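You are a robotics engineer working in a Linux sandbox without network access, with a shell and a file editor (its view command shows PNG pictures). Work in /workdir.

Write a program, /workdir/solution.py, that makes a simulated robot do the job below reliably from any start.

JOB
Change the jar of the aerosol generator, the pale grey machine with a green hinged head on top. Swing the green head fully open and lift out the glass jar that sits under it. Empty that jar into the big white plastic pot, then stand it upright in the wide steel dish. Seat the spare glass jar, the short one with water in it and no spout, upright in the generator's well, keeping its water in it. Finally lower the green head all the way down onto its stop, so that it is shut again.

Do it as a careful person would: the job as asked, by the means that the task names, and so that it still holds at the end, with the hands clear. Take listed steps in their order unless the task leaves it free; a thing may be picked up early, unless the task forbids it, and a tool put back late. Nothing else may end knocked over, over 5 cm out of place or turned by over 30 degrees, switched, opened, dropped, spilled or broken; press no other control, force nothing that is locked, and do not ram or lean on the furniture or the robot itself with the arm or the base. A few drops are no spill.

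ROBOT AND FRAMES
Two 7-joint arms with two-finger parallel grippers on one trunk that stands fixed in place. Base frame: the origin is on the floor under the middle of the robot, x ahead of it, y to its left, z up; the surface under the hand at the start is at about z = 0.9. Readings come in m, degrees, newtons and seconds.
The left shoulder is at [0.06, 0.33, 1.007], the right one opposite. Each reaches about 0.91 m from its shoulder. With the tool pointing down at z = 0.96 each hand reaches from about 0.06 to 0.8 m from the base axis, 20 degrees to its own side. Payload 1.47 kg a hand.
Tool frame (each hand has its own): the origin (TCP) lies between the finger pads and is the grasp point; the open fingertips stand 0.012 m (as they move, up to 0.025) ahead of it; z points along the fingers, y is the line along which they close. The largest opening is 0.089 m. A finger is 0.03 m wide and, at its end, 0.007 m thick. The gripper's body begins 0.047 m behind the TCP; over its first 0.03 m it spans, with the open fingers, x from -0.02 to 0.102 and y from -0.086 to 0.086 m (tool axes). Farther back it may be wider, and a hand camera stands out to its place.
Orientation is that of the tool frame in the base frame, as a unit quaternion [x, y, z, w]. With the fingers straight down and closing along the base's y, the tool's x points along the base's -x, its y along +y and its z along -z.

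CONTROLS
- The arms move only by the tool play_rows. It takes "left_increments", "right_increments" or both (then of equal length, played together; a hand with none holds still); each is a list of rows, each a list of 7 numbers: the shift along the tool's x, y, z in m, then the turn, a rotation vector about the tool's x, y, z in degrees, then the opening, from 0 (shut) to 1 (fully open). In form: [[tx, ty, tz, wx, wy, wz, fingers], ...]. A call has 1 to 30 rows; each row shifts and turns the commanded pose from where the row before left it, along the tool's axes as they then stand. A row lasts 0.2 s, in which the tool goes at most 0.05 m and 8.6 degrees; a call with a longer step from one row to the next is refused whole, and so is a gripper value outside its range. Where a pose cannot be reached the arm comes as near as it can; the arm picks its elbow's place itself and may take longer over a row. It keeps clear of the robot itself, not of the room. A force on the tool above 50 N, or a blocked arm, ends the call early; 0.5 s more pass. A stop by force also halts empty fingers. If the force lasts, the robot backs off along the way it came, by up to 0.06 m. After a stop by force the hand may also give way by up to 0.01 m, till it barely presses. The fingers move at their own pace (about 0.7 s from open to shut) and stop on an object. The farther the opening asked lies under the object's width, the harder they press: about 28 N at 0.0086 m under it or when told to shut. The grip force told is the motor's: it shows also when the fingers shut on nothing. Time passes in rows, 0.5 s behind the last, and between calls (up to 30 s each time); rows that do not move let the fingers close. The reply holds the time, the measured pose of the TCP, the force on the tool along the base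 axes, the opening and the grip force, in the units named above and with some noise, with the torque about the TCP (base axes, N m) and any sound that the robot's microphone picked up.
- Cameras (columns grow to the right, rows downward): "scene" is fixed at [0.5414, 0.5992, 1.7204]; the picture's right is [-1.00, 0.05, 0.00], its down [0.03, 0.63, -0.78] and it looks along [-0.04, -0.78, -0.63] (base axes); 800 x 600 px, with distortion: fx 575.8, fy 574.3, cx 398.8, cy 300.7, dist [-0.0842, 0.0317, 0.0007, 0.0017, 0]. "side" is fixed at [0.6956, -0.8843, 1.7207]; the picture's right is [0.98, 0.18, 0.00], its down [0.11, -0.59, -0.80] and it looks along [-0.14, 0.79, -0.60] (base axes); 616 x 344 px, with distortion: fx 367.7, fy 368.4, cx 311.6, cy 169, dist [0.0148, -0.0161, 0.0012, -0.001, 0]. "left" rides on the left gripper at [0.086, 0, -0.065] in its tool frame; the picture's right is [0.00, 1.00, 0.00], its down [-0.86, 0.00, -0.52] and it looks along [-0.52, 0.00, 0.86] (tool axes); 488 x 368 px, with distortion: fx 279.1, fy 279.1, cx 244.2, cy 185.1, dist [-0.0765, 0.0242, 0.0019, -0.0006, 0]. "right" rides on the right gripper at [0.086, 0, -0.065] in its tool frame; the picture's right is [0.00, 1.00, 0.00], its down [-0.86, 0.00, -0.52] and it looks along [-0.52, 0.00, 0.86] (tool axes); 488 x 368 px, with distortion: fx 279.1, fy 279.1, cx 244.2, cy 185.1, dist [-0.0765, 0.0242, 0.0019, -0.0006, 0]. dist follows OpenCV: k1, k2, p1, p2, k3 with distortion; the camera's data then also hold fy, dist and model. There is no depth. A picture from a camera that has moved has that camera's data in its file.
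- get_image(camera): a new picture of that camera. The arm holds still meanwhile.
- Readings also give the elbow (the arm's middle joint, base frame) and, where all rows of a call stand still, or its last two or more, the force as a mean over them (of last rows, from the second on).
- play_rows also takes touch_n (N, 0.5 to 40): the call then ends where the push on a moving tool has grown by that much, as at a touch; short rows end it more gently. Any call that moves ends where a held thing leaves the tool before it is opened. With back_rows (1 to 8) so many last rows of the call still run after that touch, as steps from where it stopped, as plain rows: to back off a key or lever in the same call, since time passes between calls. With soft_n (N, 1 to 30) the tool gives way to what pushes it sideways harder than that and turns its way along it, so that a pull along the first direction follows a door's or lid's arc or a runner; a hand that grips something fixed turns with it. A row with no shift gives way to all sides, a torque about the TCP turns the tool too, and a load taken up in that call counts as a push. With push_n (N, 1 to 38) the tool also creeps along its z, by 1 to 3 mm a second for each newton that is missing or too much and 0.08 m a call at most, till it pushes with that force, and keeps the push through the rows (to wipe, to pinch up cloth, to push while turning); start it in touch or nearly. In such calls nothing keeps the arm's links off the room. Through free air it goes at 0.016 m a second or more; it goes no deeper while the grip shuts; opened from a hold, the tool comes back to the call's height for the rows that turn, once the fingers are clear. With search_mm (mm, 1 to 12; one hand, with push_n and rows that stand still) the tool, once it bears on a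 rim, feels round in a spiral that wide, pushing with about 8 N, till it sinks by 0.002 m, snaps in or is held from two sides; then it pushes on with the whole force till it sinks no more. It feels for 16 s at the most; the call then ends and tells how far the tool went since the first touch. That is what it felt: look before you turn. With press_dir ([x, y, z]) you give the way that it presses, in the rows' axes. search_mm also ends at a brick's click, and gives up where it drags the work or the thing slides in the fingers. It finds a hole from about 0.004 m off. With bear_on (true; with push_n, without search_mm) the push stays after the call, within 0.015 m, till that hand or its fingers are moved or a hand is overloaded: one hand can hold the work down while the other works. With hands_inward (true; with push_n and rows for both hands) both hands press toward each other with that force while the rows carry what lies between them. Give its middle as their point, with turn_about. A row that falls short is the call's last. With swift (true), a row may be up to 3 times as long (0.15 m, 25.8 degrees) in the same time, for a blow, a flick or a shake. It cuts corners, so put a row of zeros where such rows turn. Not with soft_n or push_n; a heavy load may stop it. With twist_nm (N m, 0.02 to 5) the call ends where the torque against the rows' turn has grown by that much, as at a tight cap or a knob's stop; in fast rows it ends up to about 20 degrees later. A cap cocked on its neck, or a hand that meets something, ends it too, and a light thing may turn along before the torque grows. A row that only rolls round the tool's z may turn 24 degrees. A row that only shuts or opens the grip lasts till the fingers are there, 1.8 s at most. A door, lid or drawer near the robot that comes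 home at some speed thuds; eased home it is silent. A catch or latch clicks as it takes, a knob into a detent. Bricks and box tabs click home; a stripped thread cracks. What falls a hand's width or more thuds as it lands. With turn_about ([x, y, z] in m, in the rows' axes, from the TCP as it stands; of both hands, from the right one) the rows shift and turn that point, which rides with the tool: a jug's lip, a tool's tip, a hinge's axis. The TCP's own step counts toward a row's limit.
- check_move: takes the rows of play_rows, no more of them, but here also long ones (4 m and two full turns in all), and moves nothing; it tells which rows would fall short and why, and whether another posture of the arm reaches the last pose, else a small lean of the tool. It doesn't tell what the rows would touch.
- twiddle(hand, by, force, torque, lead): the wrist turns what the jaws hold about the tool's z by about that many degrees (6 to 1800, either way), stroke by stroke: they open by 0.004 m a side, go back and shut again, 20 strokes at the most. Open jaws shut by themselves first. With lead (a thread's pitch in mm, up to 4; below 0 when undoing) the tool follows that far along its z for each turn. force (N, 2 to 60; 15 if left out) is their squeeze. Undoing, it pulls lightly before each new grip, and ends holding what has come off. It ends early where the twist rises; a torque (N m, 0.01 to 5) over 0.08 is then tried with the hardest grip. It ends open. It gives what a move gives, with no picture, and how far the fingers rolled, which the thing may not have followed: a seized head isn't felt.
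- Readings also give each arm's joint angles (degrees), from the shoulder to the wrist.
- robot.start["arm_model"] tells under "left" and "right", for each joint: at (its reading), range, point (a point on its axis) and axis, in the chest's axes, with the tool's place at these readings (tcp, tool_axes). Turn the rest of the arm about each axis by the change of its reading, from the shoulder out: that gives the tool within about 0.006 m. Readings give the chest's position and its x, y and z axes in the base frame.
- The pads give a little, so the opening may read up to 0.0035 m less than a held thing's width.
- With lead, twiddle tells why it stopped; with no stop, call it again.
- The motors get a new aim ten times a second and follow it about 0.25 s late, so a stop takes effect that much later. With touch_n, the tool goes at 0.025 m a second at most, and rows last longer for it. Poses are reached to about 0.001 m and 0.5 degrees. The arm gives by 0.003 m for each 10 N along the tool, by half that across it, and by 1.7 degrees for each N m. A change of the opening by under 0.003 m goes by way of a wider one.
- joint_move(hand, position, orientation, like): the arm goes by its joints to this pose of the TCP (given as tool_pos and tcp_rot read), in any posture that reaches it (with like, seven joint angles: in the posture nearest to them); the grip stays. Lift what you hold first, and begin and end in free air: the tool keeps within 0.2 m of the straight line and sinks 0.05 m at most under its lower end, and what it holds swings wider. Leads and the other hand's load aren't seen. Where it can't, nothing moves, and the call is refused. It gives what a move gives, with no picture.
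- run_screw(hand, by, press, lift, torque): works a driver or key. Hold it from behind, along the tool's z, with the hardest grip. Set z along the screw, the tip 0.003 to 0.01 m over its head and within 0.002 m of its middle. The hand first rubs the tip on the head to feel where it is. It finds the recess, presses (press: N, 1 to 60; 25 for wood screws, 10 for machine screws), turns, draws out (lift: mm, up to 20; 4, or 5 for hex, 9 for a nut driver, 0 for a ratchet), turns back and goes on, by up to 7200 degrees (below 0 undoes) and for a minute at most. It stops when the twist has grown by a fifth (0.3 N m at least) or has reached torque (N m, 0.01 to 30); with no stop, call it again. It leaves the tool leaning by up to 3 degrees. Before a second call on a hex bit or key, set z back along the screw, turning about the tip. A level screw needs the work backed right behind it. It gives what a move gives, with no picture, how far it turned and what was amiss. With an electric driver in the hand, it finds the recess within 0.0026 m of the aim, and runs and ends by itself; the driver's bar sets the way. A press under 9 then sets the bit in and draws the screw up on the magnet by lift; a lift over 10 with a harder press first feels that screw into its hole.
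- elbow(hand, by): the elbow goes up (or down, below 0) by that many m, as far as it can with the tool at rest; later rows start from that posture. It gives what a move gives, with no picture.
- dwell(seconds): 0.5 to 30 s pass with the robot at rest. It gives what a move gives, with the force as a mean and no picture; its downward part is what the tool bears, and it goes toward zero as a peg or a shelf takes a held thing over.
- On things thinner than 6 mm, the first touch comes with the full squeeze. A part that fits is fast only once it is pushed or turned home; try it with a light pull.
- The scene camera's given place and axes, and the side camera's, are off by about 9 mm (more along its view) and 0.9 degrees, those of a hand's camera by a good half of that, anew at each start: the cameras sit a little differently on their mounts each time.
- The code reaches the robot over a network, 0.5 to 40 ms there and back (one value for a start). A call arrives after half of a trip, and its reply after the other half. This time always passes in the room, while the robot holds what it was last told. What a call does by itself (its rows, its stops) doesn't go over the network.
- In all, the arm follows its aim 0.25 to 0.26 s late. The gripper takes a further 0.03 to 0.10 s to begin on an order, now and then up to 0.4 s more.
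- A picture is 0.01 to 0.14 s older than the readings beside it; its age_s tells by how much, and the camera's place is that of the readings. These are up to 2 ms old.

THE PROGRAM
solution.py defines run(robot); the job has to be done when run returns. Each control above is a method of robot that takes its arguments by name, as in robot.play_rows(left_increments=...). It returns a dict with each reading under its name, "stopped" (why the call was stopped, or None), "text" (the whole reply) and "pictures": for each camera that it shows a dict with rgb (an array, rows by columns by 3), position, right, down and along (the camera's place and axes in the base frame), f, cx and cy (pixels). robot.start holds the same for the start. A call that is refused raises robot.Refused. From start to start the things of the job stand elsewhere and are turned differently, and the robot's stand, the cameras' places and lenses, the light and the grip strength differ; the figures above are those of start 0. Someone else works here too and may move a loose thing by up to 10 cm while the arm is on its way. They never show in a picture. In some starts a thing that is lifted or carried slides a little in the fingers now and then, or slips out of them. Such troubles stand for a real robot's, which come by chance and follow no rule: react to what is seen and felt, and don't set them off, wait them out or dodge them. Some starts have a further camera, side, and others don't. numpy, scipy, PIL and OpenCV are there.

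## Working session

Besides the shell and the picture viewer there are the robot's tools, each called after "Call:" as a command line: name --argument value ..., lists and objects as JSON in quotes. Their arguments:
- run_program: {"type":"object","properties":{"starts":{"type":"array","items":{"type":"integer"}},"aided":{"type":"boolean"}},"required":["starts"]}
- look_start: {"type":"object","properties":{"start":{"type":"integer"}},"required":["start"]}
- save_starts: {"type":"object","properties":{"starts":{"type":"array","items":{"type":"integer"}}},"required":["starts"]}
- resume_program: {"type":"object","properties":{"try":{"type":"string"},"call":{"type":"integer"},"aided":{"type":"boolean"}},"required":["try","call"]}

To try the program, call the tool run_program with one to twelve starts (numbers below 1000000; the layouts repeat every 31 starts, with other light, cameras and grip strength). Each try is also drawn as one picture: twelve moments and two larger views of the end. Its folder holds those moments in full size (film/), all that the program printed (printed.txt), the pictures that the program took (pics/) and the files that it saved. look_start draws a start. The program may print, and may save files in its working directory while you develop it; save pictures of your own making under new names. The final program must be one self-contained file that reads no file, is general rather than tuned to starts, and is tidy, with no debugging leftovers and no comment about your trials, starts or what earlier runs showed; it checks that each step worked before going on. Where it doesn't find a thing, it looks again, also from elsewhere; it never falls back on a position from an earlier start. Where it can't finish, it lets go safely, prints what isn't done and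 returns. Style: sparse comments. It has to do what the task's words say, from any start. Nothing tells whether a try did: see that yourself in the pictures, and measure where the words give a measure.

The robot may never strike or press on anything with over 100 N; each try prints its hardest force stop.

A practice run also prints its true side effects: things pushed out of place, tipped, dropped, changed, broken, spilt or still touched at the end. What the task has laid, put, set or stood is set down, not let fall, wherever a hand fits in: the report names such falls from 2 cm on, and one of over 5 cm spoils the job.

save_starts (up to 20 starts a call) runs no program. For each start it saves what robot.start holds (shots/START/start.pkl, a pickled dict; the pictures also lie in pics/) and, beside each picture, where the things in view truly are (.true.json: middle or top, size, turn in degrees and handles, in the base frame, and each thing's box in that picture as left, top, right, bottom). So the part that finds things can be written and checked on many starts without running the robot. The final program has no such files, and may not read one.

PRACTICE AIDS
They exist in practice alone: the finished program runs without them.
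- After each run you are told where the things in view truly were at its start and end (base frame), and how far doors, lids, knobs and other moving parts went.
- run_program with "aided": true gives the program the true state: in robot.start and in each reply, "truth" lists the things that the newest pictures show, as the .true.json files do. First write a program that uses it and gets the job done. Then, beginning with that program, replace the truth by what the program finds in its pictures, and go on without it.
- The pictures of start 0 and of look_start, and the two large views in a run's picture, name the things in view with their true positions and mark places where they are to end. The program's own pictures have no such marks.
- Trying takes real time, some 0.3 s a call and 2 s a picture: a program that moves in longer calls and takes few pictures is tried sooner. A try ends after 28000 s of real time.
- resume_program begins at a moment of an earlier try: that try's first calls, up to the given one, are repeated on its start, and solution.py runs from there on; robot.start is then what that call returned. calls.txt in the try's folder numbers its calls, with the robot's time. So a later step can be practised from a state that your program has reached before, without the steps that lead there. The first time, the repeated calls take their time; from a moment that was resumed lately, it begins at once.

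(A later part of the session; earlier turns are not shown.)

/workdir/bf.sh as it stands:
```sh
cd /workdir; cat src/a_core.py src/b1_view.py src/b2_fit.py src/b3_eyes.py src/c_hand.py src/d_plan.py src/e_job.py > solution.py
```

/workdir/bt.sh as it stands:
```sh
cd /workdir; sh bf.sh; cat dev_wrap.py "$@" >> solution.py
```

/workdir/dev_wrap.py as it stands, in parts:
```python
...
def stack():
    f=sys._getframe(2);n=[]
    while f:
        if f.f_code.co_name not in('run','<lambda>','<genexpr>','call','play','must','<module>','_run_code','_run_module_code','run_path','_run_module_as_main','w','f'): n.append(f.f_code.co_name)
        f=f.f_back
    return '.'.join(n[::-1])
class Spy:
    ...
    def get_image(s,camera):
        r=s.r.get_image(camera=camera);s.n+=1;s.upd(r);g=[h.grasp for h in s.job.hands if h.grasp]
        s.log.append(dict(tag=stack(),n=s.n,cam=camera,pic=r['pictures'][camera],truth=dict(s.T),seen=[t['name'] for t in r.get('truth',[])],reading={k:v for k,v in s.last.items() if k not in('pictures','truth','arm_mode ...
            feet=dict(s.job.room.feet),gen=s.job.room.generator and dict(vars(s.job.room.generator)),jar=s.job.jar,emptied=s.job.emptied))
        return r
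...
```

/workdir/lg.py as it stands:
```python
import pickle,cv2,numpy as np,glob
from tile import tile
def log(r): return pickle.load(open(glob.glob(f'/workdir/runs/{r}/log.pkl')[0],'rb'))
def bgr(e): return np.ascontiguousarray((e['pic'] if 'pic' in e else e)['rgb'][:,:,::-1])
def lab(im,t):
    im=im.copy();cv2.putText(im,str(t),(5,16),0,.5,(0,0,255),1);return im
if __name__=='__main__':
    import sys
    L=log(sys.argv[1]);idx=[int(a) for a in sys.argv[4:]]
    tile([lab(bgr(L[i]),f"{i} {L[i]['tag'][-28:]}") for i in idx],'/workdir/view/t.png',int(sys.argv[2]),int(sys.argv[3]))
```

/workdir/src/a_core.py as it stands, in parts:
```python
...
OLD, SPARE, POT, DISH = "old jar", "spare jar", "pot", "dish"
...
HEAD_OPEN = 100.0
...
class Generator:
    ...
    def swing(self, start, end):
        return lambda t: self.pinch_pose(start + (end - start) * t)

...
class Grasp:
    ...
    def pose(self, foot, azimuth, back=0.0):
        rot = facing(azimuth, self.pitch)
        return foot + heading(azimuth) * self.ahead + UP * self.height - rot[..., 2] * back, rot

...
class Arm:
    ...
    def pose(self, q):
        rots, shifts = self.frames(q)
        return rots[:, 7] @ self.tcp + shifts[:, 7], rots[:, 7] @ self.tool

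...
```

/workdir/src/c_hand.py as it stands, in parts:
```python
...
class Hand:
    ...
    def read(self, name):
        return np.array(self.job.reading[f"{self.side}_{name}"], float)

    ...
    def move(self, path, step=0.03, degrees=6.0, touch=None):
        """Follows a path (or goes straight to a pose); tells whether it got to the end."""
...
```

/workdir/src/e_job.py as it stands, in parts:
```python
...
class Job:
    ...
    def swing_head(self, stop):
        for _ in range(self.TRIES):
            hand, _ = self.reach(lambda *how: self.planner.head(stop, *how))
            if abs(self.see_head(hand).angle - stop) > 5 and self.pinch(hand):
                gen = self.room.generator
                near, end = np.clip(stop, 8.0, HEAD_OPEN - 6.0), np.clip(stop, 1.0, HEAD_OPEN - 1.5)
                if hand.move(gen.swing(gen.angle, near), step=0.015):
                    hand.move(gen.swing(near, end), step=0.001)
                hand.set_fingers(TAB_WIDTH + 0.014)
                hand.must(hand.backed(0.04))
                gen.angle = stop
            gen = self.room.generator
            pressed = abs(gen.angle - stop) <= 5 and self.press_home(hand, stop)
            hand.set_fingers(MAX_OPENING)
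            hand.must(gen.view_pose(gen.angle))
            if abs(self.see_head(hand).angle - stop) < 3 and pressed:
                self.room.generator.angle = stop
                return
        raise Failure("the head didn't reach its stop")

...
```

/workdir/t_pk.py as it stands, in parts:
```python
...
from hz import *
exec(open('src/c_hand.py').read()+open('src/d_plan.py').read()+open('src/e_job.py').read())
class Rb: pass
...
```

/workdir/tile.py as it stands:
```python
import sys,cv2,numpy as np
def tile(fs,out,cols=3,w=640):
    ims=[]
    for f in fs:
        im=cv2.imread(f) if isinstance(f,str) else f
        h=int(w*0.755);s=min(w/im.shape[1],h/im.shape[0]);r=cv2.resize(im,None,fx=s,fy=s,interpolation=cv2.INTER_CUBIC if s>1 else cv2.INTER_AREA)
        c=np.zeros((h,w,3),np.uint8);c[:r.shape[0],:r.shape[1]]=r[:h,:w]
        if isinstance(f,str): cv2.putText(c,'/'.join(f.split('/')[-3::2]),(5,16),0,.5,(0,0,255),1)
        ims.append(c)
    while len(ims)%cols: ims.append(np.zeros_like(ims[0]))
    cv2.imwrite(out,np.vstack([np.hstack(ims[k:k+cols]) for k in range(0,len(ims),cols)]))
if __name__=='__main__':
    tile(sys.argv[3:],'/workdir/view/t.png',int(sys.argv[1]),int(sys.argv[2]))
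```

Call:
run_program --starts '[1005,200,201,206,207,209]' --aided true

```text
start 1005: the program ran to its end; ended at 435 s after 220 calls; force stops 0; side effects: none; picture: runs/031_start1005/film.png
truly, at the start (base frame, m): generator head middle [0.724, 0.11, 1.091], turned to -0.0 degrees (shut 0.0, open 100.0); generator jar middle [0.705, 0.11, 1.039], turned -90.0 degrees; waste water pot middle [0.23, -0.03, 0.965], turned 102.0 degrees; steel parts dish middle [0.225, 0.299, 0.921], turned -90.0 degrees; spare jar middle [0.318, 0.125, 0.939], turned -122.0 degrees; well of the generator top [0.705, 0.11, 1.0], turned -90.0 degrees; absolute filter middle [0.495, -0.36, 0.95], turned -86.0 degrees; clogged filter middle [0.52, -0.27, 0.95], turned -77.0 degrees; coarse filter middle [0.515, -0.455, 0.95], turned -99.0 degrees; memory card middle [0.48, -0.18, 0.902], turned -78.0 degrees; fan speed dial middle [0.648, -0.262, 0.962], turned to -120.0 degrees (shut -120.0, open 120.0); memory card middle [0.57, -0.165, 0.902], turned -107.0 degrees
truly, at the end (base frame, m): generator head middle [0.724, 0.11, 1.091], turned to -0.0 degrees (shut 0.0, open 100.0); generator jar middle [0.224, 0.299, 0.953], turned 143.0 degrees; waste water pot middle [0.23, -0.03, 0.965], turned 102.0 degrees; steel parts dish middle [0.225, 0.299, 0.921], turned -90.0 degrees; spare jar middle [0.706, 0.111, 1.039], turned -39.0 degrees; well of the generator top [0.705, 0.11, 1.0], turned -90.0 degrees
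truly, parts that move: generator head turns from 0 (shut) to 100 (open) degrees: -0 at the start, -0 to 100 on the way, -0 at the end; fan speed dial turns from -120 (shut) to 120 (open) degrees: -120 at the start, -120 to -120 on the way, -120 at the end; cleaner spray trigger turns from 0 (shut) to 20 (open) degrees: -0 at the start, -0 to -0 on the way, -0 at the end; lab balance side door slides from 0 (shut) to 108 (open) mm: 0 at the start, 0 to 0 on the way, 0 at the end; generator switch turns from -12 (shut) to 12 (open) degrees: -12 at the start, -12 to -12 on the way, -12 at the end; fan switch turns from -12 (shut) to 12 (open) degrees: -12 at the start, -12 to -12 on the way, -12 at the end; top drawer slides from 0 (shut) to 475 (open) mm: 0 at the start, 0 to 0 on the way, 0 at the end; lab balance tare button slides from 0 (shut) to 2 (open) mm: -0 at the start, -0 to -0 on the way, -0 at the end
FAKE missing dish
  closer 16 86 [np.float64(0.45), np.float64(0.21), np.float64(0.18), np.float64(0.15), np.float64(0.13)]
  UNWIND 212 2.1 [0.0, 0.0, 0.0, 0.0] 
cpu 101 pics 50

start 200: the program ran to its end; ended at 442 s after 224 calls; force stops 0; side effects: none; picture: runs/031_start200/film.png
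truly, at the start (base frame, m): generator head middle [0.724, -0.14, 1.091], turned to -0.0 degrees (shut 0.0, open 100.0); generator jar middle [0.705, -0.14, 1.039], turned -90.0 degrees; waste water pot middle [0.237, -0.42, 0.965], turned -147.0 degrees; steel parts dish middle [0.33, -0.073, 0.921], turned -12.0 degrees; spare jar middle [0.242, 0.076, 0.939], turned 59.0 degrees; well of the generator top [0.705, -0.14, 1.0], turned -90.0 degrees; weighing dish middle [0.48, 0.365, 0.912], turned -90.0 degrees; salt pot middle [0.52, 0.26, 0.93], turned -90.0 degrees; beaker middle [0.5, 0.15, 0.947], turned -90.0 degrees; cleaner spray trigger middle [0.713, 0.23, 1.125], turned to -0.0 degrees (shut 0.0, open 20.0); stirring spoon middle [0.54, 0.51, 0.907], turned -83.0 degrees; lab balance tare button middle [0.662, 0.38, 0.961], slid to -0.0 (shut 0.0, open 0.002)
truly, at the end (base frame, m): generator head middle [0.724, -0.14, 1.091], turned to -0.0 degrees (shut 0.0, open 100.0); generator jar middle [0.33, -0.07, 0.953], turned -106.0 degrees; waste water pot middle [0.237, -0.42, 0.965], turned -147.0 degrees; steel parts dish middle [0.33, -0.073, 0.921], turned -12.0 degrees; spare jar middle [0.705, -0.14, 1.039], turned 150.0 degrees; well of the generator top [0.705, -0.14, 1.0], turned -90.0 degrees; lab oven door middle [0.527, 0.831, 1.255], turned to 0.0 degrees (shut 0.0, open 110.0)
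truly, parts that move: generator head turns from 0 (shut) to 100 (open) degrees: -0 at the start, -0 to 100 on the way, -0 at the end; cleaner spray trigger turns from 0 (shut) to 20 (open) degrees: -0 at the start, -0 to -0 on the way, -0 at the end; lab balance tare button slides from 0 (shut) to 2 (open) mm: -0 at the start, -0 to -0 on the way, -0 at the end; lab oven door turns from 0 (shut) to 110 (open) degrees: 0 at the start, 0 to 0 on the way, 0 at the end; lab oven heat dial turns from 0 (shut) to 270 (open) degrees: 0 at the start, 0 to 0 on the way, 0 at the end; generator switch turns from -12 (shut) to 12 (open) degrees: -12 at the start, -12 to -12 on the way, -12 at the end; fan speed dial turns from -120 (shut) to 120 (open) degrees: -120 at the start, -120 to -120 on the way, -120 at the end; fan switch turns from -12 (shut) to 12 (open) degrees: -12 at the start, -12 to -12 on the way, -12 at the end
FAKE missing dish
  closer 16 86 [np.float64(0.51), np.float64(0.24), np.float64(0.18), np.float64(0.14), np.float64(0.13)]
onward 125 2.6 [0.4, 0.9, 0.0, 0.0] pit32 pou-131 asi45 dow-39
onward 142 2.9 [0.5, 1.0, 0.0, 0.0] pit31 dow-39
cpu 101 pics 50

start 201: the program ran to its end; ended at 704 s after 363 calls; force stops 0; side effects: jar tipped; spilled 57 ml or g; jar was dropped, not set down; something was spilt; picture: runs/031_start201/film.png
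truly, at the start (base frame, m): generator head middle [0.724, 0.16, 1.091], turned to -0.0 degrees (shut 0.0, open 100.0); generator jar middle [0.705, 0.16, 1.039], turned -90.0 degrees; waste water pot middle [0.332, -0.142, 0.965], turned 101.0 degrees; steel parts dish middle [0.246, 0.108, 0.921], turned 164.0 degrees; spare jar middle [0.273, 0.496, 0.939], turned -145.0 degrees; well of the generator top [0.705, 0.16, 1.0], turned -90.0 degrees; absolute filter middle [0.495, -0.31, 0.95], turned -86.0 degrees; coarse filter middle [0.515, -0.405, 0.95], turned -99.0 degrees; clogged filter middle [0.52, -0.22, 0.95], turned -77.0 degrees; memory card middle [0.48, -0.13, 0.902], turned -78.0 degrees; fan speed dial middle [0.648, -0.212, 0.962], turned to -120.0 degrees (shut -120.0, open 120.0)
truly, at the end (base frame, m): generator head middle [0.807, 0.16, 1.159], turned to 100.0 degrees (shut 0.0, open 100.0); generator jar middle [0.532, 0.224, 0.946], turned -42.0 degrees; waste water pot middle [0.332, -0.142, 0.965], turned 101.0 degrees; steel parts dish middle [0.246, 0.108, 0.921], turned 164.0 degrees; spare jar middle [0.273, 0.496, 0.939], turned -145.0 degrees; well of the generator top [0.705, 0.16, 1.0], turned -90.0 degrees
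truly, parts that move: generator head turns from 0 (shut) to 100 (open) degrees: -0 at the start, -0 to 100 on the way, 100 at the end; fan speed dial turns from -120 (shut) to 120 (open) degrees: -120 at the start, -120 to -120 on the way, -120 at the end; cleaner spray trigger turns from 0 (shut) to 20 (open) degrees: -0 at the start, -0 to -0 on the way, -0 at the end; generator switch turns from -12 (shut) to 12 (open) degrees: -12 at the start, -12 to -12 on the way, -12 at the end; fan switch turns from -12 (shut) to 12 (open) degrees: -12 at the start, -12 to -12 on the way, -12 at the end
FAKE missing pot
  closer 16 86 [np.float64(0.45), np.float64(0.2), np.float64(0.13), np.float64(0.13), np.float64(0.12)]
 * 124 handle.lift.move t 264.9 l [0.5901, 0.137, 1.1209] op 0.0555 stopped in row 11 (left hand): the held thing left the tool; the commanded  []
  survey 179 old jar {'spa': [2.0, -1.4, 0.0], 'gen': [3.2, 0.1, -1.3]} tilt 74 0
  survey 207 old jar {'gen': [3.2, 0.1, -1.3]} tilt 74 0
  closer 14 207 [np.float64(0.7), np.float64(0.34), np.float64(0.26), np.float64(0.21), np.float64(0.21)]
Held up: the old jar isn't standing anywhere in view.
  survey 257 old jar {'spa': [2.4, -1.3, 0.0], 'gen': [3.2, 0.1, -1.3]} tilt 74 0
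  survey 285 old jar {'gen': [3.2, 0.1, -1.3]} tilt 74 0
  closer 14 285 [np.float64(0.69), np.float64(0.36), np.float64(0.35), np.float64(0.26), np.float64(0.24)]
Held up: the old jar isn't standing anywhere in view.
  survey 335 old jar {'spa': [2.3, -1.2, 0.0], 'gen': [3.2, 0.1, -1.3]} tilt 74 0
  survey 363 old jar {'gen': [3.2, 0.1, -1.3]} tilt 74 0
  closer 14 363 [np.float64(0.69), np.float64(0.35), np.float64(0.27), np.float64(0.24), np.float64(0.23)]
Held up: the old jar isn't standing anywhere in view.
Not done: empty the old jar and stand it in the dish; seat the spare jar; shut the head.
cpu 190 pics 64

start 206: the program ran to its end; ended at 429 s after 220 calls; force stops 0; side effects: none; picture: runs/031_start206/film.png
truly, at the start (base frame, m): generator head middle [0.724, -0.14, 1.091], turned to -0.0 degrees (shut 0.0, open 100.0); generator jar middle [0.705, -0.14, 1.039], turned -90.0 degrees; waste water pot middle [0.237, -0.58, 0.965], turned 21.0 degrees; steel parts dish middle [0.271, -0.153, 0.921], turned -109.0 degrees; spare jar middle [0.265, 0.168, 0.939], turned -61.0 degrees; well of the generator top [0.705, -0.14, 1.0], turned -90.0 degrees; weighing dish middle [0.48, 0.365, 0.912], turned -90.0 degrees; salt pot middle [0.52, 0.26, 0.93], turned -90.0 degrees; beaker middle [0.5, 0.15, 0.947], turned -90.0 degrees; cleaner spray trigger middle [0.713, 0.23, 1.125], turned to -0.0 degrees (shut 0.0, open 20.0); stirring spoon middle [0.54, 0.51, 0.907], turned -83.0 degrees; lab balance tare button middle [0.662, 0.38, 0.961], slid to -0.0 (shut 0.0, open 0.002)
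truly, at the end (base frame, m): generator head middle [0.724, -0.14, 1.091], turned to -0.0 degrees (shut 0.0, open 100.0); generator jar middle [0.27, -0.153, 0.953], turned -139.0 degrees; waste water pot middle [0.237, -0.58, 0.965], turned 21.0 degrees; steel parts dish middle [0.271, -0.153, 0.921], turned -109.0 degrees; spare jar middle [0.707, -0.141, 1.039], turned -144.0 degrees; well of the generator top [0.705, -0.14, 1.0], turned -90.0 degrees; lab oven door middle [0.527, 0.831, 1.255], turned to 0.0 degrees (shut 0.0, open 110.0)
truly, parts that move: generator head turns from 0 (shut) to 100 (open) degrees: -0 at the start, -0 to 100 on the way, -0 at the end; cleaner spray trigger turns from 0 (shut) to 20 (open) degrees: -0 at the start, -0 to -0 on the way, -0 at the end; lab balance tare button slides from 0 (shut) to 2 (open) mm: -0 at the start, -0 to -0 on the way, -0 at the end; lab oven heat dial turns from 0 (shut) to 270 (open) degrees: 0 at the start, 0 to 0 on the way, 0 at the end; lab oven door turns from 0 (shut) to 110 (open) degrees: 0 at the start, 0 to 0 on the way, 0 at the end; lab balance side door slides from 0 (shut) to 108 (open) mm: 0 at the start, 0 to 0 on the way, 0 at the end; generator switch turns from -12 (shut) to 12 (open) degrees: -12 at the start, -12 to -12 on the way, -12 at the end; fan speed dial turns from -120 (shut) to 120 (open) degrees: -120 at the start, -120 to -120 on the way, -120 at the end
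FAKE missing pot
  closer 16 86 [np.float64(0.38), np.float64(0.19), np.float64(0.13), np.float64(0.12), np.float64(0.12)]
  UNWIND 212 1.6 [0.0, 0.0, 0.4, 0.0] 
cpu 108 pics 50

start 207: the program ran to its end; ended at 435 s after 220 calls; force stops 0; side effects: none; picture: runs/031_start207/film.png
truly, at the start (base frame, m): generator head middle [0.724, 0.06, 1.091], turned to -0.0 degrees (shut 0.0, open 100.0); generator jar middle [0.705, 0.06, 1.039], turned -90.0 degrees; waste water pot middle [0.263, -0.147, 0.965], turned 62.0 degrees; steel parts dish middle [0.241, 0.063, 0.921], turned 81.0 degrees; spare jar middle [0.215, 0.263, 0.939], turned 134.0 degrees; well of the generator top [0.705, 0.06, 1.0], turned -90.0 degrees; absolute filter middle [0.495, -0.41, 0.95], turned -86.0 degrees; clogged filter middle [0.52, -0.32, 0.95], turned -77.0 degrees; memory card middle [0.48, -0.23, 0.902], turned -78.0 degrees; coarse filter middle [0.515, -0.505, 0.95], turned -99.0 degrees; fan speed dial middle [0.648, -0.312, 0.962], turned to -120.0 degrees (shut -120.0, open 120.0); memory card middle [0.57, -0.215, 0.902], turned -107.0 degrees; test record card middle [0.48, -0.08, 0.901], turned -90.0 degrees
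truly, at the end (base frame, m): generator head middle [0.724, 0.06, 1.091], turned to -0.0 degrees (shut 0.0, open 100.0); generator jar middle [0.24, 0.062, 0.953], turned 72.0 degrees; waste water pot middle [0.263, -0.147, 0.965], turned 62.0 degrees; steel parts dish middle [0.241, 0.063, 0.921], turned 81.0 degrees; spare jar middle [0.704, 0.059, 1.039], turned -137.0 degrees; well of the generator top [0.705, 0.06, 1.0], turned -90.0 degrees
truly, parts that move: generator head turns from 0 (shut) to 100 (open) degrees: -0 at the start, -0 to 100 on the way, -0 at the end; fan speed dial turns from -120 (shut) to 120 (open) degrees: -120 at the start, -120 to -120 on the way, -120 at the end; cleaner spray trigger turns from 0 (shut) to 20 (open) degrees: -0 at the start, -0 to -0 on the way, -0 at the end; generator switch turns from -12 (shut) to 12 (open) degrees: -12 at the start, -12 to -12 on the way, -12 at the end; fan switch turns from -12 (shut) to 12 (open) degrees: -12 at the start, -12 to -12 on the way, -12 at the end
FAKE missing dish
  closer 16 86 [np.float64(0.51), np.float64(0.23), np.float64(0.19), np.float64(0.17), np.float64(0.15)]
cpu 100 pics 50

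start 209: the program ran to its end; ended at 459 s after 231 calls; force stops 0; side effects: none; picture: runs/031_start209/film.png
truly, at the start (base frame, m): generator head middle [0.724, 0.16, 1.091], turned to -0.0 degrees (shut 0.0, open 100.0); generator jar middle [0.705, 0.16, 1.039], turned -90.0 degrees; waste water pot middle [0.245, -0.093, 0.965], turned 31.0 degrees; steel parts dish middle [0.348, 0.076, 0.921], turned 180.0 degrees; spare jar middle [0.203, 0.349, 0.939], turned -155.0 degrees; well of the generator top [0.705, 0.16, 1.0], turned -90.0 degrees; absolute filter middle [0.495, -0.31, 0.95], turned -86.0 degrees; coarse filter middle [0.515, -0.405, 0.95], turned -99.0 degrees; clogged filter middle [0.52, -0.22, 0.95], turned -77.0 degrees; memory card middle [0.48, -0.13, 0.902], turned -78.0 degrees; fan speed dial middle [0.648, -0.212, 0.962], turned to -120.0 degrees (shut -120.0, open 120.0)
truly, at the end (base frame, m): generator head middle [0.724, 0.16, 1.091], turned to -0.0 degrees (shut 0.0, open 100.0); generator jar middle [0.349, 0.077, 0.953], turned 26.0 degrees; waste water pot middle [0.245, -0.093, 0.965], turned 31.0 degrees; steel parts dish middle [0.348, 0.076, 0.921], turned 180.0 degrees; spare jar middle [0.708, 0.162, 1.039], turned -86.0 degrees; well of the generator top [0.705, 0.16, 1.0], turned -90.0 degrees
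truly, parts that move: generator head turns from 0 (shut) to 100 (open) degrees: -0 at the start, -0 to 100 on the way, -0 at the end; fan speed dial turns from -120 (shut) to 120 (open) degrees: -120 at the start, -120 to -120 on the way, -120 at the end; cleaner spray trigger turns from 0 (shut) to 20 (open) degrees: -0 at the start, -0 to -0 on the way, -0 at the end; generator switch turns from -12 (shut) to 12 (open) degrees: -12 at the start, -12 to -12 on the way, -12 at the end; fan switch turns from -12 (shut) to 12 (open) degrees: -12 at the start, -12 to -12 on the way, -12 at the end
FAKE missing dish
  closer 16 86 [np.float64(0.5), np.float64(0.24), np.float64(0.18), np.float64(0.14), np.float64(0.14)]
  UNWIND 223 1.9 [0.0, 0.0, 0.0, 0.1] 
cpu 106 pics 50
```

```bash
cd /workdir; python - <<'E'
import lg,numpy as np
L=lg.log('031_start201')
for i,e in enumerate(L):
    if e.get('cam') and 112<e['n']<135:
        r=e['reading'];print(i,e['n'],e['tag'],r['time_s'],r['left_tool_pos'],r['left_opening'],r['left_grip_force'],r['left_ft_force'],e['truth'].get('generator jar'),e['grasp'])
E
sed -n 116,128p runs/031_start201/calls.txt; ls runs/031_start201/film
```

```text
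18 116 handle.take.close_in.look_for_jar.find.take 251.4 [0.6292, 0.1251, 1.0988] 0.0886 0.1 [-0.5, 0.6, 0.1] {'name': 'generator jar', 'centre': [0.705, 0.16, 1.039], 'size': [0.068, 0.068, 0.079], 'yaw': -90.0, 'tilt': 0, 'foot_top_z': [1.0, 1.079], 'held': False} []
19 118 handle.take.close_in.look_for_jar.find.take 255.5 [0.6648, 0.1431, 1.0745] 0.0886 0.0 [0.3, 0.0, 0.5] {'name': 'generator jar', 'centre': [0.705, 0.16, 1.039], 'size': [0.068, 0.068, 0.079], 'yaw': -90.0, 'tilt': 0, 'foot_top_z': [1.0, 1.079], 'held': False} []
20 121 handle.take.close_in.held.take 259.6 [0.7033, 0.1578, 1.0452] 0.0675 25.6 [0.2, -0.1, 0.4] {'name': 'generator jar', 'centre': [0.706, 0.159, 1.039], 'size': [0.068, 0.068, 0.079], 'yaw': -90.0, 'tilt': 0, 'foot_top_z': [1.0, 1.079], 'held': True} {'pitch': np.float64(32.96868416852248), 'ahead': -0.003, 'height': 0.046, 'level': 0.021, 'rim': 0.079}
21 123 handle.lift.held.take 261.7 [0.7017, 0.1566, 1.1024] 0.0675 26.3 [0.2, 0.0, -1.5] {'name': 'generator jar', 'centre': [0.704, 0.158, 1.096], 'size': [0.068, 0.068, 0.079], 'yaw': -90.0, 'tilt': 0, 'foot_top_z': [1.057, 1.136], 'held': True} {'pitch': np.float64(32.96868416852248), 'ahead': np.float64(-0.0032072377740515884), 'height': np.float64(0.046), 'level': np.float64(0.020203127658232088), 'rim': np.float64(0.07868825845381722)}
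22 130 handle.survey.look_round.take_fixed.take 274.5 [0.1539, 0.594, 1.2946] 0.0887 0.2 [-0.3, -0.7, 0.4] {'name': 'generator jar', 'centre': [0.53, 0.224, 0.946], 'size': [0.068, 0.068, 0.079], 'yaw': -40.0, 'tilt': 74, 'foot_top_z': [0.896, 0.996], 'held': False} []
23 131 handle.survey.look_round.take_fixed.take 274.5 [0.1539, 0.594, 1.2946] 0.0887 0.2 [-0.3, -0.7, 0.4] {'name': 'generator jar', 'centre': [0.53, 0.224, 0.946], 'size': [0.068, 0.068, 0.079], 'yaw': -40.0, 'tilt': 74, 'foot_top_z': [0.896, 0.996], 'held': False} []
116 254.6 s get_image
117 255.5 s play_rows
118 255.6 s get_image
119 258.1 s play_rows
120 259.6 s play_rows
121 259.6 s get_image
122 261.7 s play_rows
123 261.7 s get_image
124 264.9 s play_rows
125 266.4 s play_rows
126 269.8 s play_rows
127 270.6 s elbow
128 273.2 s play_rows
00_0s.png
01_18s.png
02_54s.png
03_78s.png
04_130s.png
05_162s.png
06_246s.png
07_292s.png
08_364s.png
09_449s.png
10_631s.png
11_704s.png
```

```bash
cd /workdir; cat > solution.py <<'E'
import numpy as np
from scipy.spatial.transform import Rotation
def run(robot):
    r=robot.start
    def show(r,tag):
        t=[t for t in r.get('truth',[]) if t['name']=='generator jar']
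        print(tag,r['time_s'],r['left_tool_pos'],r['left_opening'],r['left_grip_force'],r['left_ft_force'],t and (t[0]['centre'],t[0]['tilt'],round((r['left_tool_pos'][2]-t[0]['centre'][2]+.0393)*1e3)),r.get('stopped'))
    show(r,'start')
    R=Rotation.from_quat(r['left_tcp_rot']).as_matrix();d=R.T@np.array([-.1116,-.0196,.0185])/10
    for k in range(10):
        r=robot.play_rows(left_increments=[[*d.tolist(),0,0,0,.055/.0886]]);show(r,k)
        if r['stopped']: break
    robot.get_image(camera='left')
E
```

```text
(no output)
```

Call:
resume_program --try "031_start201" --call 123 --aided true

```text
start 201: the program ran to its end; ended at 267 s after 7 calls; force stops 0; side effects: jar tipped; spilled 69 ml or g; jar was dropped, not set down; something was spilt; picture: runs/032_start201/film.png
truly, at the start (base frame, m): generator head middle [0.724, 0.16, 1.091], turned to -0.0 degrees (shut 0.0, open 100.0); generator jar middle [0.705, 0.16, 1.039], turned -90.0 degrees; waste water pot middle [0.332, -0.142, 0.965], turned 101.0 degrees; steel parts dish middle [0.246, 0.108, 0.921], turned 164.0 degrees; spare jar middle [0.273, 0.496, 0.939], turned -145.0 degrees; well of the generator top [0.705, 0.16, 1.0], turned -90.0 degrees; absolute filter middle [0.495, -0.31, 0.95], turned -86.0 degrees; coarse filter middle [0.515, -0.405, 0.95], turned -99.0 degrees; clogged filter middle [0.52, -0.22, 0.95], turned -77.0 degrees; memory card middle [0.48, -0.13, 0.902], turned -78.0 degrees; fan speed dial middle [0.648, -0.212, 0.962], turned to -120.0 degrees (shut -120.0, open 120.0)
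truly, at the end (base frame, m): generator head middle [0.807, 0.16, 1.159], turned to 100.0 degrees (shut 0.0, open 100.0); generator jar middle [0.527, 0.217, 0.947], turned 55.0 degrees; waste water pot middle [0.332, -0.142, 0.965], turned 101.0 degrees; steel parts dish middle [0.246, 0.108, 0.921], turned 164.0 degrees; spare jar middle [0.273, 0.496, 0.939], turned -145.0 degrees; well of the generator top [0.705, 0.16, 1.0], turned -90.0 degrees; generator switch middle [0.614, 0.096, 0.951], turned to -12.0 degrees (shut -12.0, open 12.0); aerosol generator middle [0.725, 0.16, 0.988], turned -90.0 degrees; rubber stamp middle [0.58, 0.01, 0.939], turned -90.0 degrees; ink pad middle [0.513, 0.19, 0.908], turned -90.0 degrees; fan switch middle [0.654, -0.078, 0.936], turned to -12.0 degrees (shut -12.0, open 12.0); test record card middle [0.48, 0.02, 0.901], turned -90.0 degrees; sponge middle [0.76, 0.36, 0.916]; flask of salt water middle [0.64, 0.44, 0.972], turned -90.0 degrees; memory card middle [0.57, -0.115, 0.902], turned -107.0 degrees; wash bottle middle [0.9, 0.329, 1.005], turned -90.0 degrees
truly, parts that move: generator head turns from 0 (shut) to 100 (open) degrees: -0 at the start, -0 to 100 on the way, 100 at the end; fan speed dial turns from -120 (shut) to 120 (open) degrees: -120 at the start, -120 to -120 on the way, -120 at the end; cleaner spray trigger turns from 0 (shut) to 20 (open) degrees: -0 at the start, -0 to -0 on the way, -0 at the end; generator switch turns from -12 (shut) to 12 (open) degrees: -12 at the start, -12 to -12 on the way, -12 at the end; fan switch turns from -12 (shut) to 12 (open) degrees: -12 at the start, -12 to -12 on the way, -12 at the end
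start 261.7 [0.7017, 0.1566, 1.1022] 0.0677 25.6 [-0.8, -0.1, -1.6] ([0.704, 0.158, 1.096], 0, 45) None
0 262.6 [0.6909, 0.1555, 1.1038] 0.0677 25.7 [0.4, 0.5, -2.4] ([0.694, 0.157, 1.098], 0, 45) None
1 263.3 [0.6779, 0.1535, 1.1059] 0.0677 26.1 [-0.2, -0.2, -2.4] ([0.681, 0.155, 1.1], 0, 45) None
2 264.2 [0.6661, 0.1518, 1.1066] 0.0677 25.7 [0.1, 0.3, -2.3] ([0.669, 0.153, 1.101], 0, 45) None
3 264.9 [0.6559, 0.1495, 1.1088] 0.0677 25.6 [-0.3, 0.1, -1.7] ([0.659, 0.151, 1.103], 0, 45) None
4 265.6 [0.6451, 0.148, 1.1111] 0.0687 0.6 [0.6, -1.2, 0.2] ([0.645, 0.147, 1.059], 2, 91) None
5 266.8 [0.6344, 0.1475, 1.1127] 0.0556 0.1 [0.1, 0.7, -0.1] ([0.526, 0.214, 0.947], 75, 205) stopped in row 1 (left hand): the held thing left the tool; the commanded pose is now the measured one
```

```bash
cd /workdir
sh bt.sh; df -h /workdir | tail -1
```

```text
/dev/vda        252G  5.3G   76G   7% /
```

Call:
run_program --starts '[210,211,212,213,214,215,216,217]' --aided true

```text
start 210: the program ran to its end; ended at 351 s after 188 calls; force stops 0; side effects: none; picture: runs/033_start210/film.png
truly, at the start (base frame, m): generator head middle [0.724, 0.16, 1.091], turned to -0.0 degrees (shut 0.0, open 100.0); generator jar middle [0.705, 0.16, 1.039], turned -90.0 degrees; waste water pot middle [0.321, -0.145, 0.965], turned -5.0 degrees; steel parts dish middle [0.253, 0.121, 0.921], turned -164.0 degrees; spare jar middle [0.277, 0.443, 0.939], turned -29.0 degrees; well of the generator top [0.705, 0.16, 1.0], turned -90.0 degrees; absolute filter middle [0.495, -0.31, 0.95], turned -86.0 degrees; coarse filter middle [0.515, -0.405, 0.95], turned -99.0 degrees; clogged filter middle [0.52, -0.22, 0.95], turned -77.0 degrees; memory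 card middle [0.48, -0.13, 0.902], turned -78.0 degrees; fan speed dial middle [0.648, -0.212, 0.962], turned to -120.0 degrees (shut -120.0, open 120.0)
truly, at the end (base frame, m): generator head middle [0.724, 0.16, 1.091], turned to -0.0 degrees (shut 0.0, open 100.0); generator jar middle [0.252, 0.12, 0.953], turned 110.0 degrees; waste water pot middle [0.321, -0.145, 0.965], turned -5.0 degrees; steel parts dish middle [0.253, 0.121, 0.921], turned -164.0 degrees; spare jar middle [0.706, 0.161, 1.039], turned 18.0 degrees; well of the generator top [0.705, 0.16, 1.0], turned -90.0 degrees
truly, parts that move: generator head turns from 0 (shut) to 100 (open) degrees: -0 at the start, -0 to 100 on the way, -0 at the end; fan speed dial turns from -120 (shut) to 120 (open) degrees: -120 at the start, -120 to -120 on the way, -120 at the end; cleaner spray trigger turns from 0 (shut) to 20 (open) degrees: -0 at the start, -0 to -0 on the way, -0 at the end; lab balance side door slides from 0 (shut) to 108 (open) mm: 0 at the start, 0 to 0 on the way, 0 at the end; generator switch turns from -12 (shut) to 12 (open) degrees: -12 at the start, -12 to -12 on the way, -12 at the end; fan switch turns from -12 (shut) to 12 (open) degrees: -12 at the start, -12 to -12 on the way, -12 at the end; lab balance tare button slides from 0 (shut) to 2 (open) mm: -0 at the start, -0 to -0 on the way, -0 at the end
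 * 179 swing_head.press_home.move t 336.7 l [0.6314, 0.1608, 1.1215] op 0.0 TOUCH ['heard: thud']
cpu 74 pics 46

start 211: the program ran to its end; ended at 345 s after 188 calls; force stops 0; side effects: none; picture: runs/033_start211/film.png
truly, at the start (base frame, m): generator head middle [0.774, 0.16, 1.091], turned to -0.0 degrees (shut 0.0, open 100.0); generator jar middle [0.755, 0.16, 1.039], turned -90.0 degrees; waste water pot middle [0.353, -0.121, 0.965], turned 66.0 degrees; steel parts dish middle [0.3, 0.178, 0.921], turned -78.0 degrees; spare jar middle [0.542, 0.295, 0.939], turned -2.0 degrees; well of the generator top [0.755, 0.16, 1.0], turned -90.0 degrees; absolute filter middle [0.545, -0.31, 0.95], turned -86.0 degrees; coarse filter middle [0.565, -0.405, 0.95], turned -99.0 degrees; clogged filter middle [0.57, -0.22, 0.95], turned -77.0 degrees; fan speed dial middle [0.698, -0.212, 0.962], turned to -120.0 degrees (shut -120.0, open 120.0); memory card middle [0.53, -0.13, 0.902], turned -78.0 degrees; aerosol hose middle [0.804, -0.191, 1.062]; memory card middle [0.62, -0.115, 0.902], turned -107.0 degrees
truly, at the end (base frame, m): generator head middle [0.774, 0.16, 1.091], turned to -0.0 degrees (shut 0.0, open 100.0); generator jar middle [0.299, 0.179, 0.953], turned 131.0 degrees; waste water pot middle [0.353, -0.121, 0.965], turned 66.0 degrees; steel parts dish middle [0.3, 0.178, 0.921], turned -78.0 degrees; spare jar middle [0.756, 0.16, 1.039], turned -20.0 degrees; well of the generator top [0.755, 0.16, 1.0], turned -90.0 degrees
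truly, parts that move: generator head turns from 0 (shut) to 100 (open) degrees: -0 at the start, -0 to 100 on the way, -0 at the end; fan speed dial turns from -120 (shut) to 120 (open) degrees: -120 at the start, -120 to -120 on the way, -120 at the end; cleaner spray trigger turns from 0 (shut) to 20 (open) degrees: -0 at the start, -0 to -0 on the way, -0 at the end; generator switch turns from -12 (shut) to 12 (open) degrees: -12 at the start, -12 to -12 on the way, -12 at the end; fan switch turns from -12 (shut) to 12 (open) degrees: -12 at the start, -12 to -12 on the way, -12 at the end; lab balance side door slides from 0 (shut) to 108 (open) mm: 0 at the start, 0 to 0 on the way, 0 at the end
cpu 71 pics 46

start 212: the program ran to its end; ended at 364 s after 192 calls; force stops 0; side effects: none; picture: runs/033_start212/film.png
truly, at the start (base frame, m): generator head middle [0.774, 0.01, 1.091], turned to -0.0 degrees (shut 0.0, open 100.0); generator jar middle [0.755, 0.01, 1.039], turned -90.0 degrees; waste water pot middle [0.354, -0.469, 0.965], turned -67.0 degrees; steel parts dish middle [0.379, -0.125, 0.921], turned 162.0 degrees; spare jar middle [0.258, 0.168, 0.939], turned -38.0 degrees; well of the generator top [0.755, 0.01, 1.0], turned -90.0 degrees; beaker middle [0.55, 0.3, 0.947], turned -90.0 degrees; salt pot middle [0.57, 0.41, 0.93], turned -90.0 degrees; weighing dish middle [0.53, 0.515, 0.912], turned -90.0 degrees
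truly, at the end (base frame, m): generator head middle [0.774, 0.01, 1.091], turned to -0.0 degrees (shut 0.0, open 100.0); generator jar middle [0.381, -0.125, 0.953], turned -117.0 degrees; waste water pot middle [0.354, -0.469, 0.965], turned -67.0 degrees; steel parts dish middle [0.379, -0.125, 0.921], turned 162.0 degrees; spare jar middle [0.755, 0.009, 1.039], turned -121.0 degrees; well of the generator top [0.755, 0.01, 1.0], turned -90.0 degrees
truly, parts that move: generator head turns from 0 (shut) to 100 (open) degrees: -0 at the start, -0 to 100 on the way, -0 at the end; cleaner spray trigger turns from 0 (shut) to 20 (open) degrees: -0 at the start, -0 to -0 on the way, -0 at the end; generator switch turns from -12 (shut) to 12 (open) degrees: -12 at the start, -12 to -12 on the way, -12 at the end; fan speed dial turns from -120 (shut) to 120 (open) degrees: -120 at the start, -120 to -120 on the way, -120 at the end; fan switch turns from -12 (shut) to 12 (open) degrees: -12 at the start, -12 to -12 on the way, -12 at the end; lab balance side door slides from 0 (shut) to 108 (open) mm: 0 at the start, 0 to 0 on the way, 0 at the end; lab balance tare button slides from 0 (shut) to 2 (open) mm: -0 at the start, -0 to -0 on the way, -0 at the end
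cpu 73 pics 46

start 213: the program ran to its end; ended at 349 s after 192 calls; force stops 0; side effects: none; picture: runs/033_start213/film.png
truly, at the start (base frame, m): generator head middle [0.824, 0.11, 1.091], turned to -0.0 degrees (shut 0.0, open 100.0); generator jar middle [0.805, 0.11, 1.039], turned -90.0 degrees; waste water pot middle [0.454, -0.123, 0.965], turned 97.0 degrees; steel parts dish middle [0.359, 0.063, 0.921], turned 164.0 degrees; spare jar middle [0.465, 0.301, 0.939], turned -19.0 degrees; well of the generator top [0.805, 0.11, 1.0], turned -90.0 degrees; absolute filter middle [0.595, -0.36, 0.95], turned -86.0 degrees; clogged filter middle [0.62, -0.27, 0.95], turned -77.0 degrees; coarse filter middle [0.615, -0.455, 0.95], turned -99.0 degrees; memory card middle [0.58, -0.18, 0.902], turned -78.0 degrees
truly, at the end (base frame, m): generator head middle [0.824, 0.11, 1.091], turned to -0.0 degrees (shut 0.0, open 100.0); generator jar middle [0.359, 0.065, 0.953], turned -43.0 degrees; waste water pot middle [0.454, -0.123, 0.965], turned 97.0 degrees; steel parts dish middle [0.359, 0.063, 0.921], turned 164.0 degrees; spare jar middle [0.805, 0.111, 1.039], turned -79.0 degrees; well of the generator top [0.805, 0.11, 1.0], turned -90.0 degrees
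truly, parts that move: generator head turns from 0 (shut) to 100 (open) degrees: -0 at the start, -0 to 100 on the way, -0 at the end; cleaner spray trigger turns from 0 (shut) to 20 (open) degrees: -0 at the start, -0 to -0 on the way, -0 at the end; generator switch turns from -12 (shut) to 12 (open) degrees: -12 at the start, -12 to -12 on the way, -12 at the end; fan speed dial turns from -120 (shut) to 120 (open) degrees: -120 at the start, -120 to -120 on the way, -120 at the end; fan switch turns from -12 (shut) to 12 (open) degrees: -12 at the start, -12 to -12 on the way, -12 at the end
  held 117 [-0.1, 0.3, 1.4] h 57 tilt -2/2
cpu 63 pics 46

start 214: the program ran to its end; ended at 341 s after 188 calls; force stops 0; side effects: none; picture: runs/033_start214/film.png
truly, at the start (base frame, m): generator head middle [0.774, 0.11, 1.091], turned to -0.0 degrees (shut 0.0, open 100.0); generator jar middle [0.755, 0.11, 1.039], turned -90.0 degrees; waste water pot middle [0.334, -0.128, 0.965], turned -136.0 degrees; steel parts dish middle [0.345, 0.079, 0.921], turned -3.0 degrees; spare jar middle [0.419, 0.49, 0.939], turned -79.0 degrees; well of the generator top [0.755, 0.11, 1.0], turned -90.0 degrees; absolute filter middle [0.545, -0.36, 0.95], turned -86.0 degrees; clogged filter middle [0.57, -0.27, 0.95], turned -77.0 degrees; coarse filter middle [0.565, -0.455, 0.95], turned -99.0 degrees; memory card middle [0.53, -0.18, 0.902], turned -78.0 degrees
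truly, at the end (base frame, m): generator head middle [0.774, 0.11, 1.091], turned to -0.0 degrees (shut 0.0, open 100.0); generator jar middle [0.344, 0.078, 0.953], turned 137.0 degrees; waste water pot middle [0.334, -0.128, 0.965], turned -135.0 degrees; steel parts dish middle [0.345, 0.079, 0.921], turned -3.0 degrees; spare jar middle [0.757, 0.109, 1.039], turned -55.0 degrees; well of the generator top [0.755, 0.11, 1.0], turned -90.0 degrees
truly, parts that move: generator head turns from 0 (shut) to 100 (open) degrees: -0 at the start, -0 to 100 on the way, -0 at the end; cleaner spray trigger turns from 0 (shut) to 20 (open) degrees: -0 at the start, -0 to -0 on the way, -0 at the end; lab balance side door slides from 0 (shut) to 108 (open) mm: 0 at the start, 0 to 0 on the way, 0 at the end; generator switch turns from -12 (shut) to 12 (open) degrees: -12 at the start, -12 to -12 on the way, -12 at the end; fan speed dial turns from -120 (shut) to 120 (open) degrees: -120 at the start, -120 to -120 on the way, -120 at the end; fan switch turns from -12 (shut) to 12 (open) degrees: -12 at the start, -12 to -12 on the way, -12 at the end; lab balance tare button slides from 0 (shut) to 2 (open) mm: -0 at the start, -0 to -0 on the way, -0 at the end; lab oven heat dial turns from 0 (shut) to 270 (open) degrees: 0 at the start, 0 to 0 on the way, 0 at the end
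  survey 58 None {'spa': [3.4, 0.1, 0.0]} tilt 0 0
  lower 155 3.1 mm
cpu 72 pics 46

start 215: the program ran to its end; ended at 331 s after 192 calls; force stops 0; side effects: none; picture: runs/033_start215/film.png
truly, at the start (base frame, m): generator head middle [0.824, 0.11, 1.091], turned to -0.0 degrees (shut 0.0, open 100.0); generator jar middle [0.805, 0.11, 1.039], turned -90.0 degrees; waste water pot middle [0.414, -0.163, 0.965], turned -14.0 degrees; steel parts dish middle [0.343, 0.236, 0.921], turned -100.0 degrees; spare jar middle [0.678, 0.295, 0.939], turned 13.0 degrees; well of the generator top [0.805, 0.11, 1.0], turned -90.0 degrees; absolute filter middle [0.595, -0.36, 0.95], turned -86.0 degrees; clogged filter middle [0.62, -0.27, 0.95], turned -77.0 degrees; coarse filter middle [0.615, -0.455, 0.95], turned -99.0 degrees; memory card middle [0.58, -0.18, 0.902], turned -78.0 degrees
truly, at the end (base frame, m): generator head middle [0.824, 0.11, 1.091], turned to -0.0 degrees (shut 0.0, open 100.0); generator jar middle [0.345, 0.237, 0.953], turned -67.0 degrees; waste water pot middle [0.414, -0.163, 0.965], turned -14.0 degrees; steel parts dish middle [0.343, 0.236, 0.921], turned -100.0 degrees; spare jar middle [0.805, 0.11, 1.039], turned -5.0 degrees; well of the generator top [0.805, 0.11, 1.0], turned -90.0 degrees
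truly, parts that move: generator head turns from 0 (shut) to 100 (open) degrees: -0 at the start, -0 to 100 on the way, -0 at the end; cleaner spray trigger turns from 0 (shut) to 20 (open) degrees: -0 at the start, -0 to -0 on the way, -0 at the end; generator switch turns from -12 (shut) to 12 (open) degrees: -12 at the start, -12 to -12 on the way, -12 at the end; fan speed dial turns from -120 (shut) to 120 (open) degrees: -120 at the start, -120 to -120 on the way, -120 at the end; fan switch turns from -12 (shut) to 12 (open) degrees: -12 at the start, -12 to -12 on the way, -12 at the end
cpu 61 pics 46

start 216: the program ran to its end; ended at 489 s after 282 calls; force stops 0; side effects: none; picture: runs/033_start216/film.png
truly, at the start (base frame, m): generator head middle [0.774, 0.21, 1.091], turned to -0.0 degrees (shut 0.0, open 100.0); generator jar middle [0.755, 0.21, 1.039], turned -90.0 degrees; waste water pot middle [0.278, -0.082, 0.965], turned 97.0 degrees; steel parts dish middle [0.297, 0.162, 0.921], turned 117.0 degrees; spare jar middle [0.39, 0.369, 0.939], turned -93.0 degrees; well of the generator top [0.755, 0.21, 1.0], turned -90.0 degrees; absolute filter middle [0.545, -0.26, 0.95], turned -86.0 degrees; coarse filter middle [0.565, -0.355, 0.95], turned -99.0 degrees; clogged filter middle [0.57, -0.17, 0.95], turned -77.0 degrees
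truly, at the end (base frame, m): generator head middle [0.774, 0.21, 1.091], turned to -0.0 degrees (shut 0.0, open 100.0); generator jar middle [0.298, 0.162, 0.953], turned 125.0 degrees; waste water pot middle [0.278, -0.082, 0.965], turned 97.0 degrees; steel parts dish middle [0.297, 0.162, 0.921], turned 117.0 degrees; spare jar middle [0.756, 0.209, 1.039], turned -24.0 degrees; well of the generator top [0.755, 0.21, 1.0], turned -90.0 degrees
truly, parts that move: generator head turns from 0 (shut) to 100 (open) degrees: -0 at the start, -0 to 100 on the way, -0 at the end; cleaner spray trigger turns from 0 (shut) to 20 (open) degrees: -0 at the start, -0 to -0 on the way, -0 at the end; lab balance side door slides from 0 (shut) to 108 (open) mm: 0 at the start, 0 to 0 on the way, 0 at the end; generator switch turns from -12 (shut) to 12 (open) degrees: -12 at the start, -12 to -12 on the way, -12 at the end; fan speed dial turns from -120 (shut) to 120 (open) degrees: -120 at the start, -120 to -120 on the way, -120 at the end; fan switch turns from -12 (shut) to 12 (open) degrees: -12 at the start, -12 to -12 on the way, -12 at the end; lab balance tare button slides from 0 (shut) to 2 (open) mm: -0 at the start, -0 to -0 on the way, -0 at the end
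  held 144 [-0.5, -0.1, 0.8] h 101 tilt 1/0
 * 145 handle.put_back.lower.move t 259.6 l [0.3909, 0.3708, 1.0025] op 0.053 stopped in row 1 (left hand): the held thing left the tool; the commanded p []
  survey 201 None {} tilt 0 0
  UNWIND 274 1.3 [0.0, 0.0, 0.0, 0.0] 
cpu 89 pics 65

start 217: the program ran to its end; ended at 343 s after 188 calls; force stops 0; side effects: none; picture: runs/033_start217/film.png
truly, at the start (base frame, m): generator head middle [0.774, -0.09, 1.091], turned to -0.0 degrees (shut 0.0, open 100.0); generator jar middle [0.755, -0.09, 1.039], turned -90.0 degrees; waste water pot middle [0.399, -0.399, 0.965], turned -18.0 degrees; steel parts dish middle [0.34, -0.035, 0.921], turned 130.0 degrees; spare jar middle [0.45, 0.122, 0.939], turned -6.0 degrees; well of the generator top [0.755, -0.09, 1.0], turned -90.0 degrees; beaker middle [0.55, 0.2, 0.947], turned -90.0 degrees; weighing dish middle [0.53, 0.415, 0.912], turned -90.0 degrees; salt pot middle [0.57, 0.31, 0.93], turned -90.0 degrees
truly, at the end (base frame, m): generator head middle [0.774, -0.09, 1.091], turned to -0.0 degrees (shut 0.0, open 100.0); generator jar middle [0.342, -0.034, 0.953], turned -150.0 degrees; waste water pot middle [0.399, -0.399, 0.965], turned -18.0 degrees; steel parts dish middle [0.34, -0.035, 0.921], turned 130.0 degrees; spare jar middle [0.753, -0.088, 1.039], turned -34.0 degrees; well of the generator top [0.755, -0.09, 1.0], turned -90.0 degrees
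truly, parts that move: generator head turns from 0 (shut) to 100 (open) degrees: -0 at the start, -0 to 100 on the way, -0 at the end; cleaner spray trigger turns from 0 (shut) to 20 (open) degrees: -0 at the start, -0 to -0 on the way, -0 at the end; generator switch turns from -12 (shut) to 12 (open) degrees: -12 at the start, -12 to -12 on the way, -12 at the end; fan speed dial turns from -120 (shut) to 120 (open) degrees: -120 at the start, -120 to -120 on the way, -120 at the end; fan switch turns from -12 (shut) to 12 (open) degrees: -12 at the start, -12 to -12 on the way, -12 at the end
 * 179 swing_head.press_home.move t 328.8 r [0.679, -0.0899, 1.1216] op 0.0001 TOUCH ['heard: thud']
cpu 71 pics 46
```

```bash
cd /workdir; sed -n 166,183p runs/033_start210/calls.txt | tr '\n' ';'; cat > dev_head.py <<'E'

_pl=Hand.play
def pl_(h,rows,**k):
    r=_pl(h,rows,**k);s=h.job.robot
    if 'swing_head' in stack() and h.job.jar==SPARE and s.T['generator head']['now']<12: print('   head',s.n,stack()[11:],s.T['generator head']['now'],h.pose[0].round(4),h.read('ft_force'),'thud' in h.job.reading['text'],bool(r))
    return r
Hand.play=pl_
E
python - <<'E'
s=open('src/e_job.py').read()
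s=s.replace('''                near, end = np.clip(stop, 8.0, HEAD_OPEN - 6.0), np.clip(stop, 1.0, HEAD_OPEN - 1.5)
                if hand.move(gen.swing(gen.angle, near), step=0.015):
                    hand.move(gen.swing(near, end), step=0.001)
''','''                near, end = (HEAD_OPEN - 6.0, HEAD_OPEN - 1.5) if stop else (8.0, -1.0)
                if hand.move(gen.swing(gen.angle, near), step=0.015):
                    hand.move(gen.swing(near, end), step=0.001, touch=4)
''')
open('src/e_job.py','w').write(s)
E
sh bt.sh dev_head.py
```

```text
166 307.9 s get_image;167 309.5 s play_rows;168 310.2 s play_rows;169 312.8 s play_rows;170 314.3 s play_rows;171 318.9 s play_rows;172 323.8 s play_rows;173 325.6 s play_rows;174 326.6 s play_rows;175 328.1 s play_rows;176 329.2 s play_rows;177 330.9 s play_rows;178 331.9 s play_rows;179 336.7 s play_rows;180 337.7 s dwell;181 338.4 s play_rows;182 340.2 s play_rows;183 341.9 s play_rows;
```

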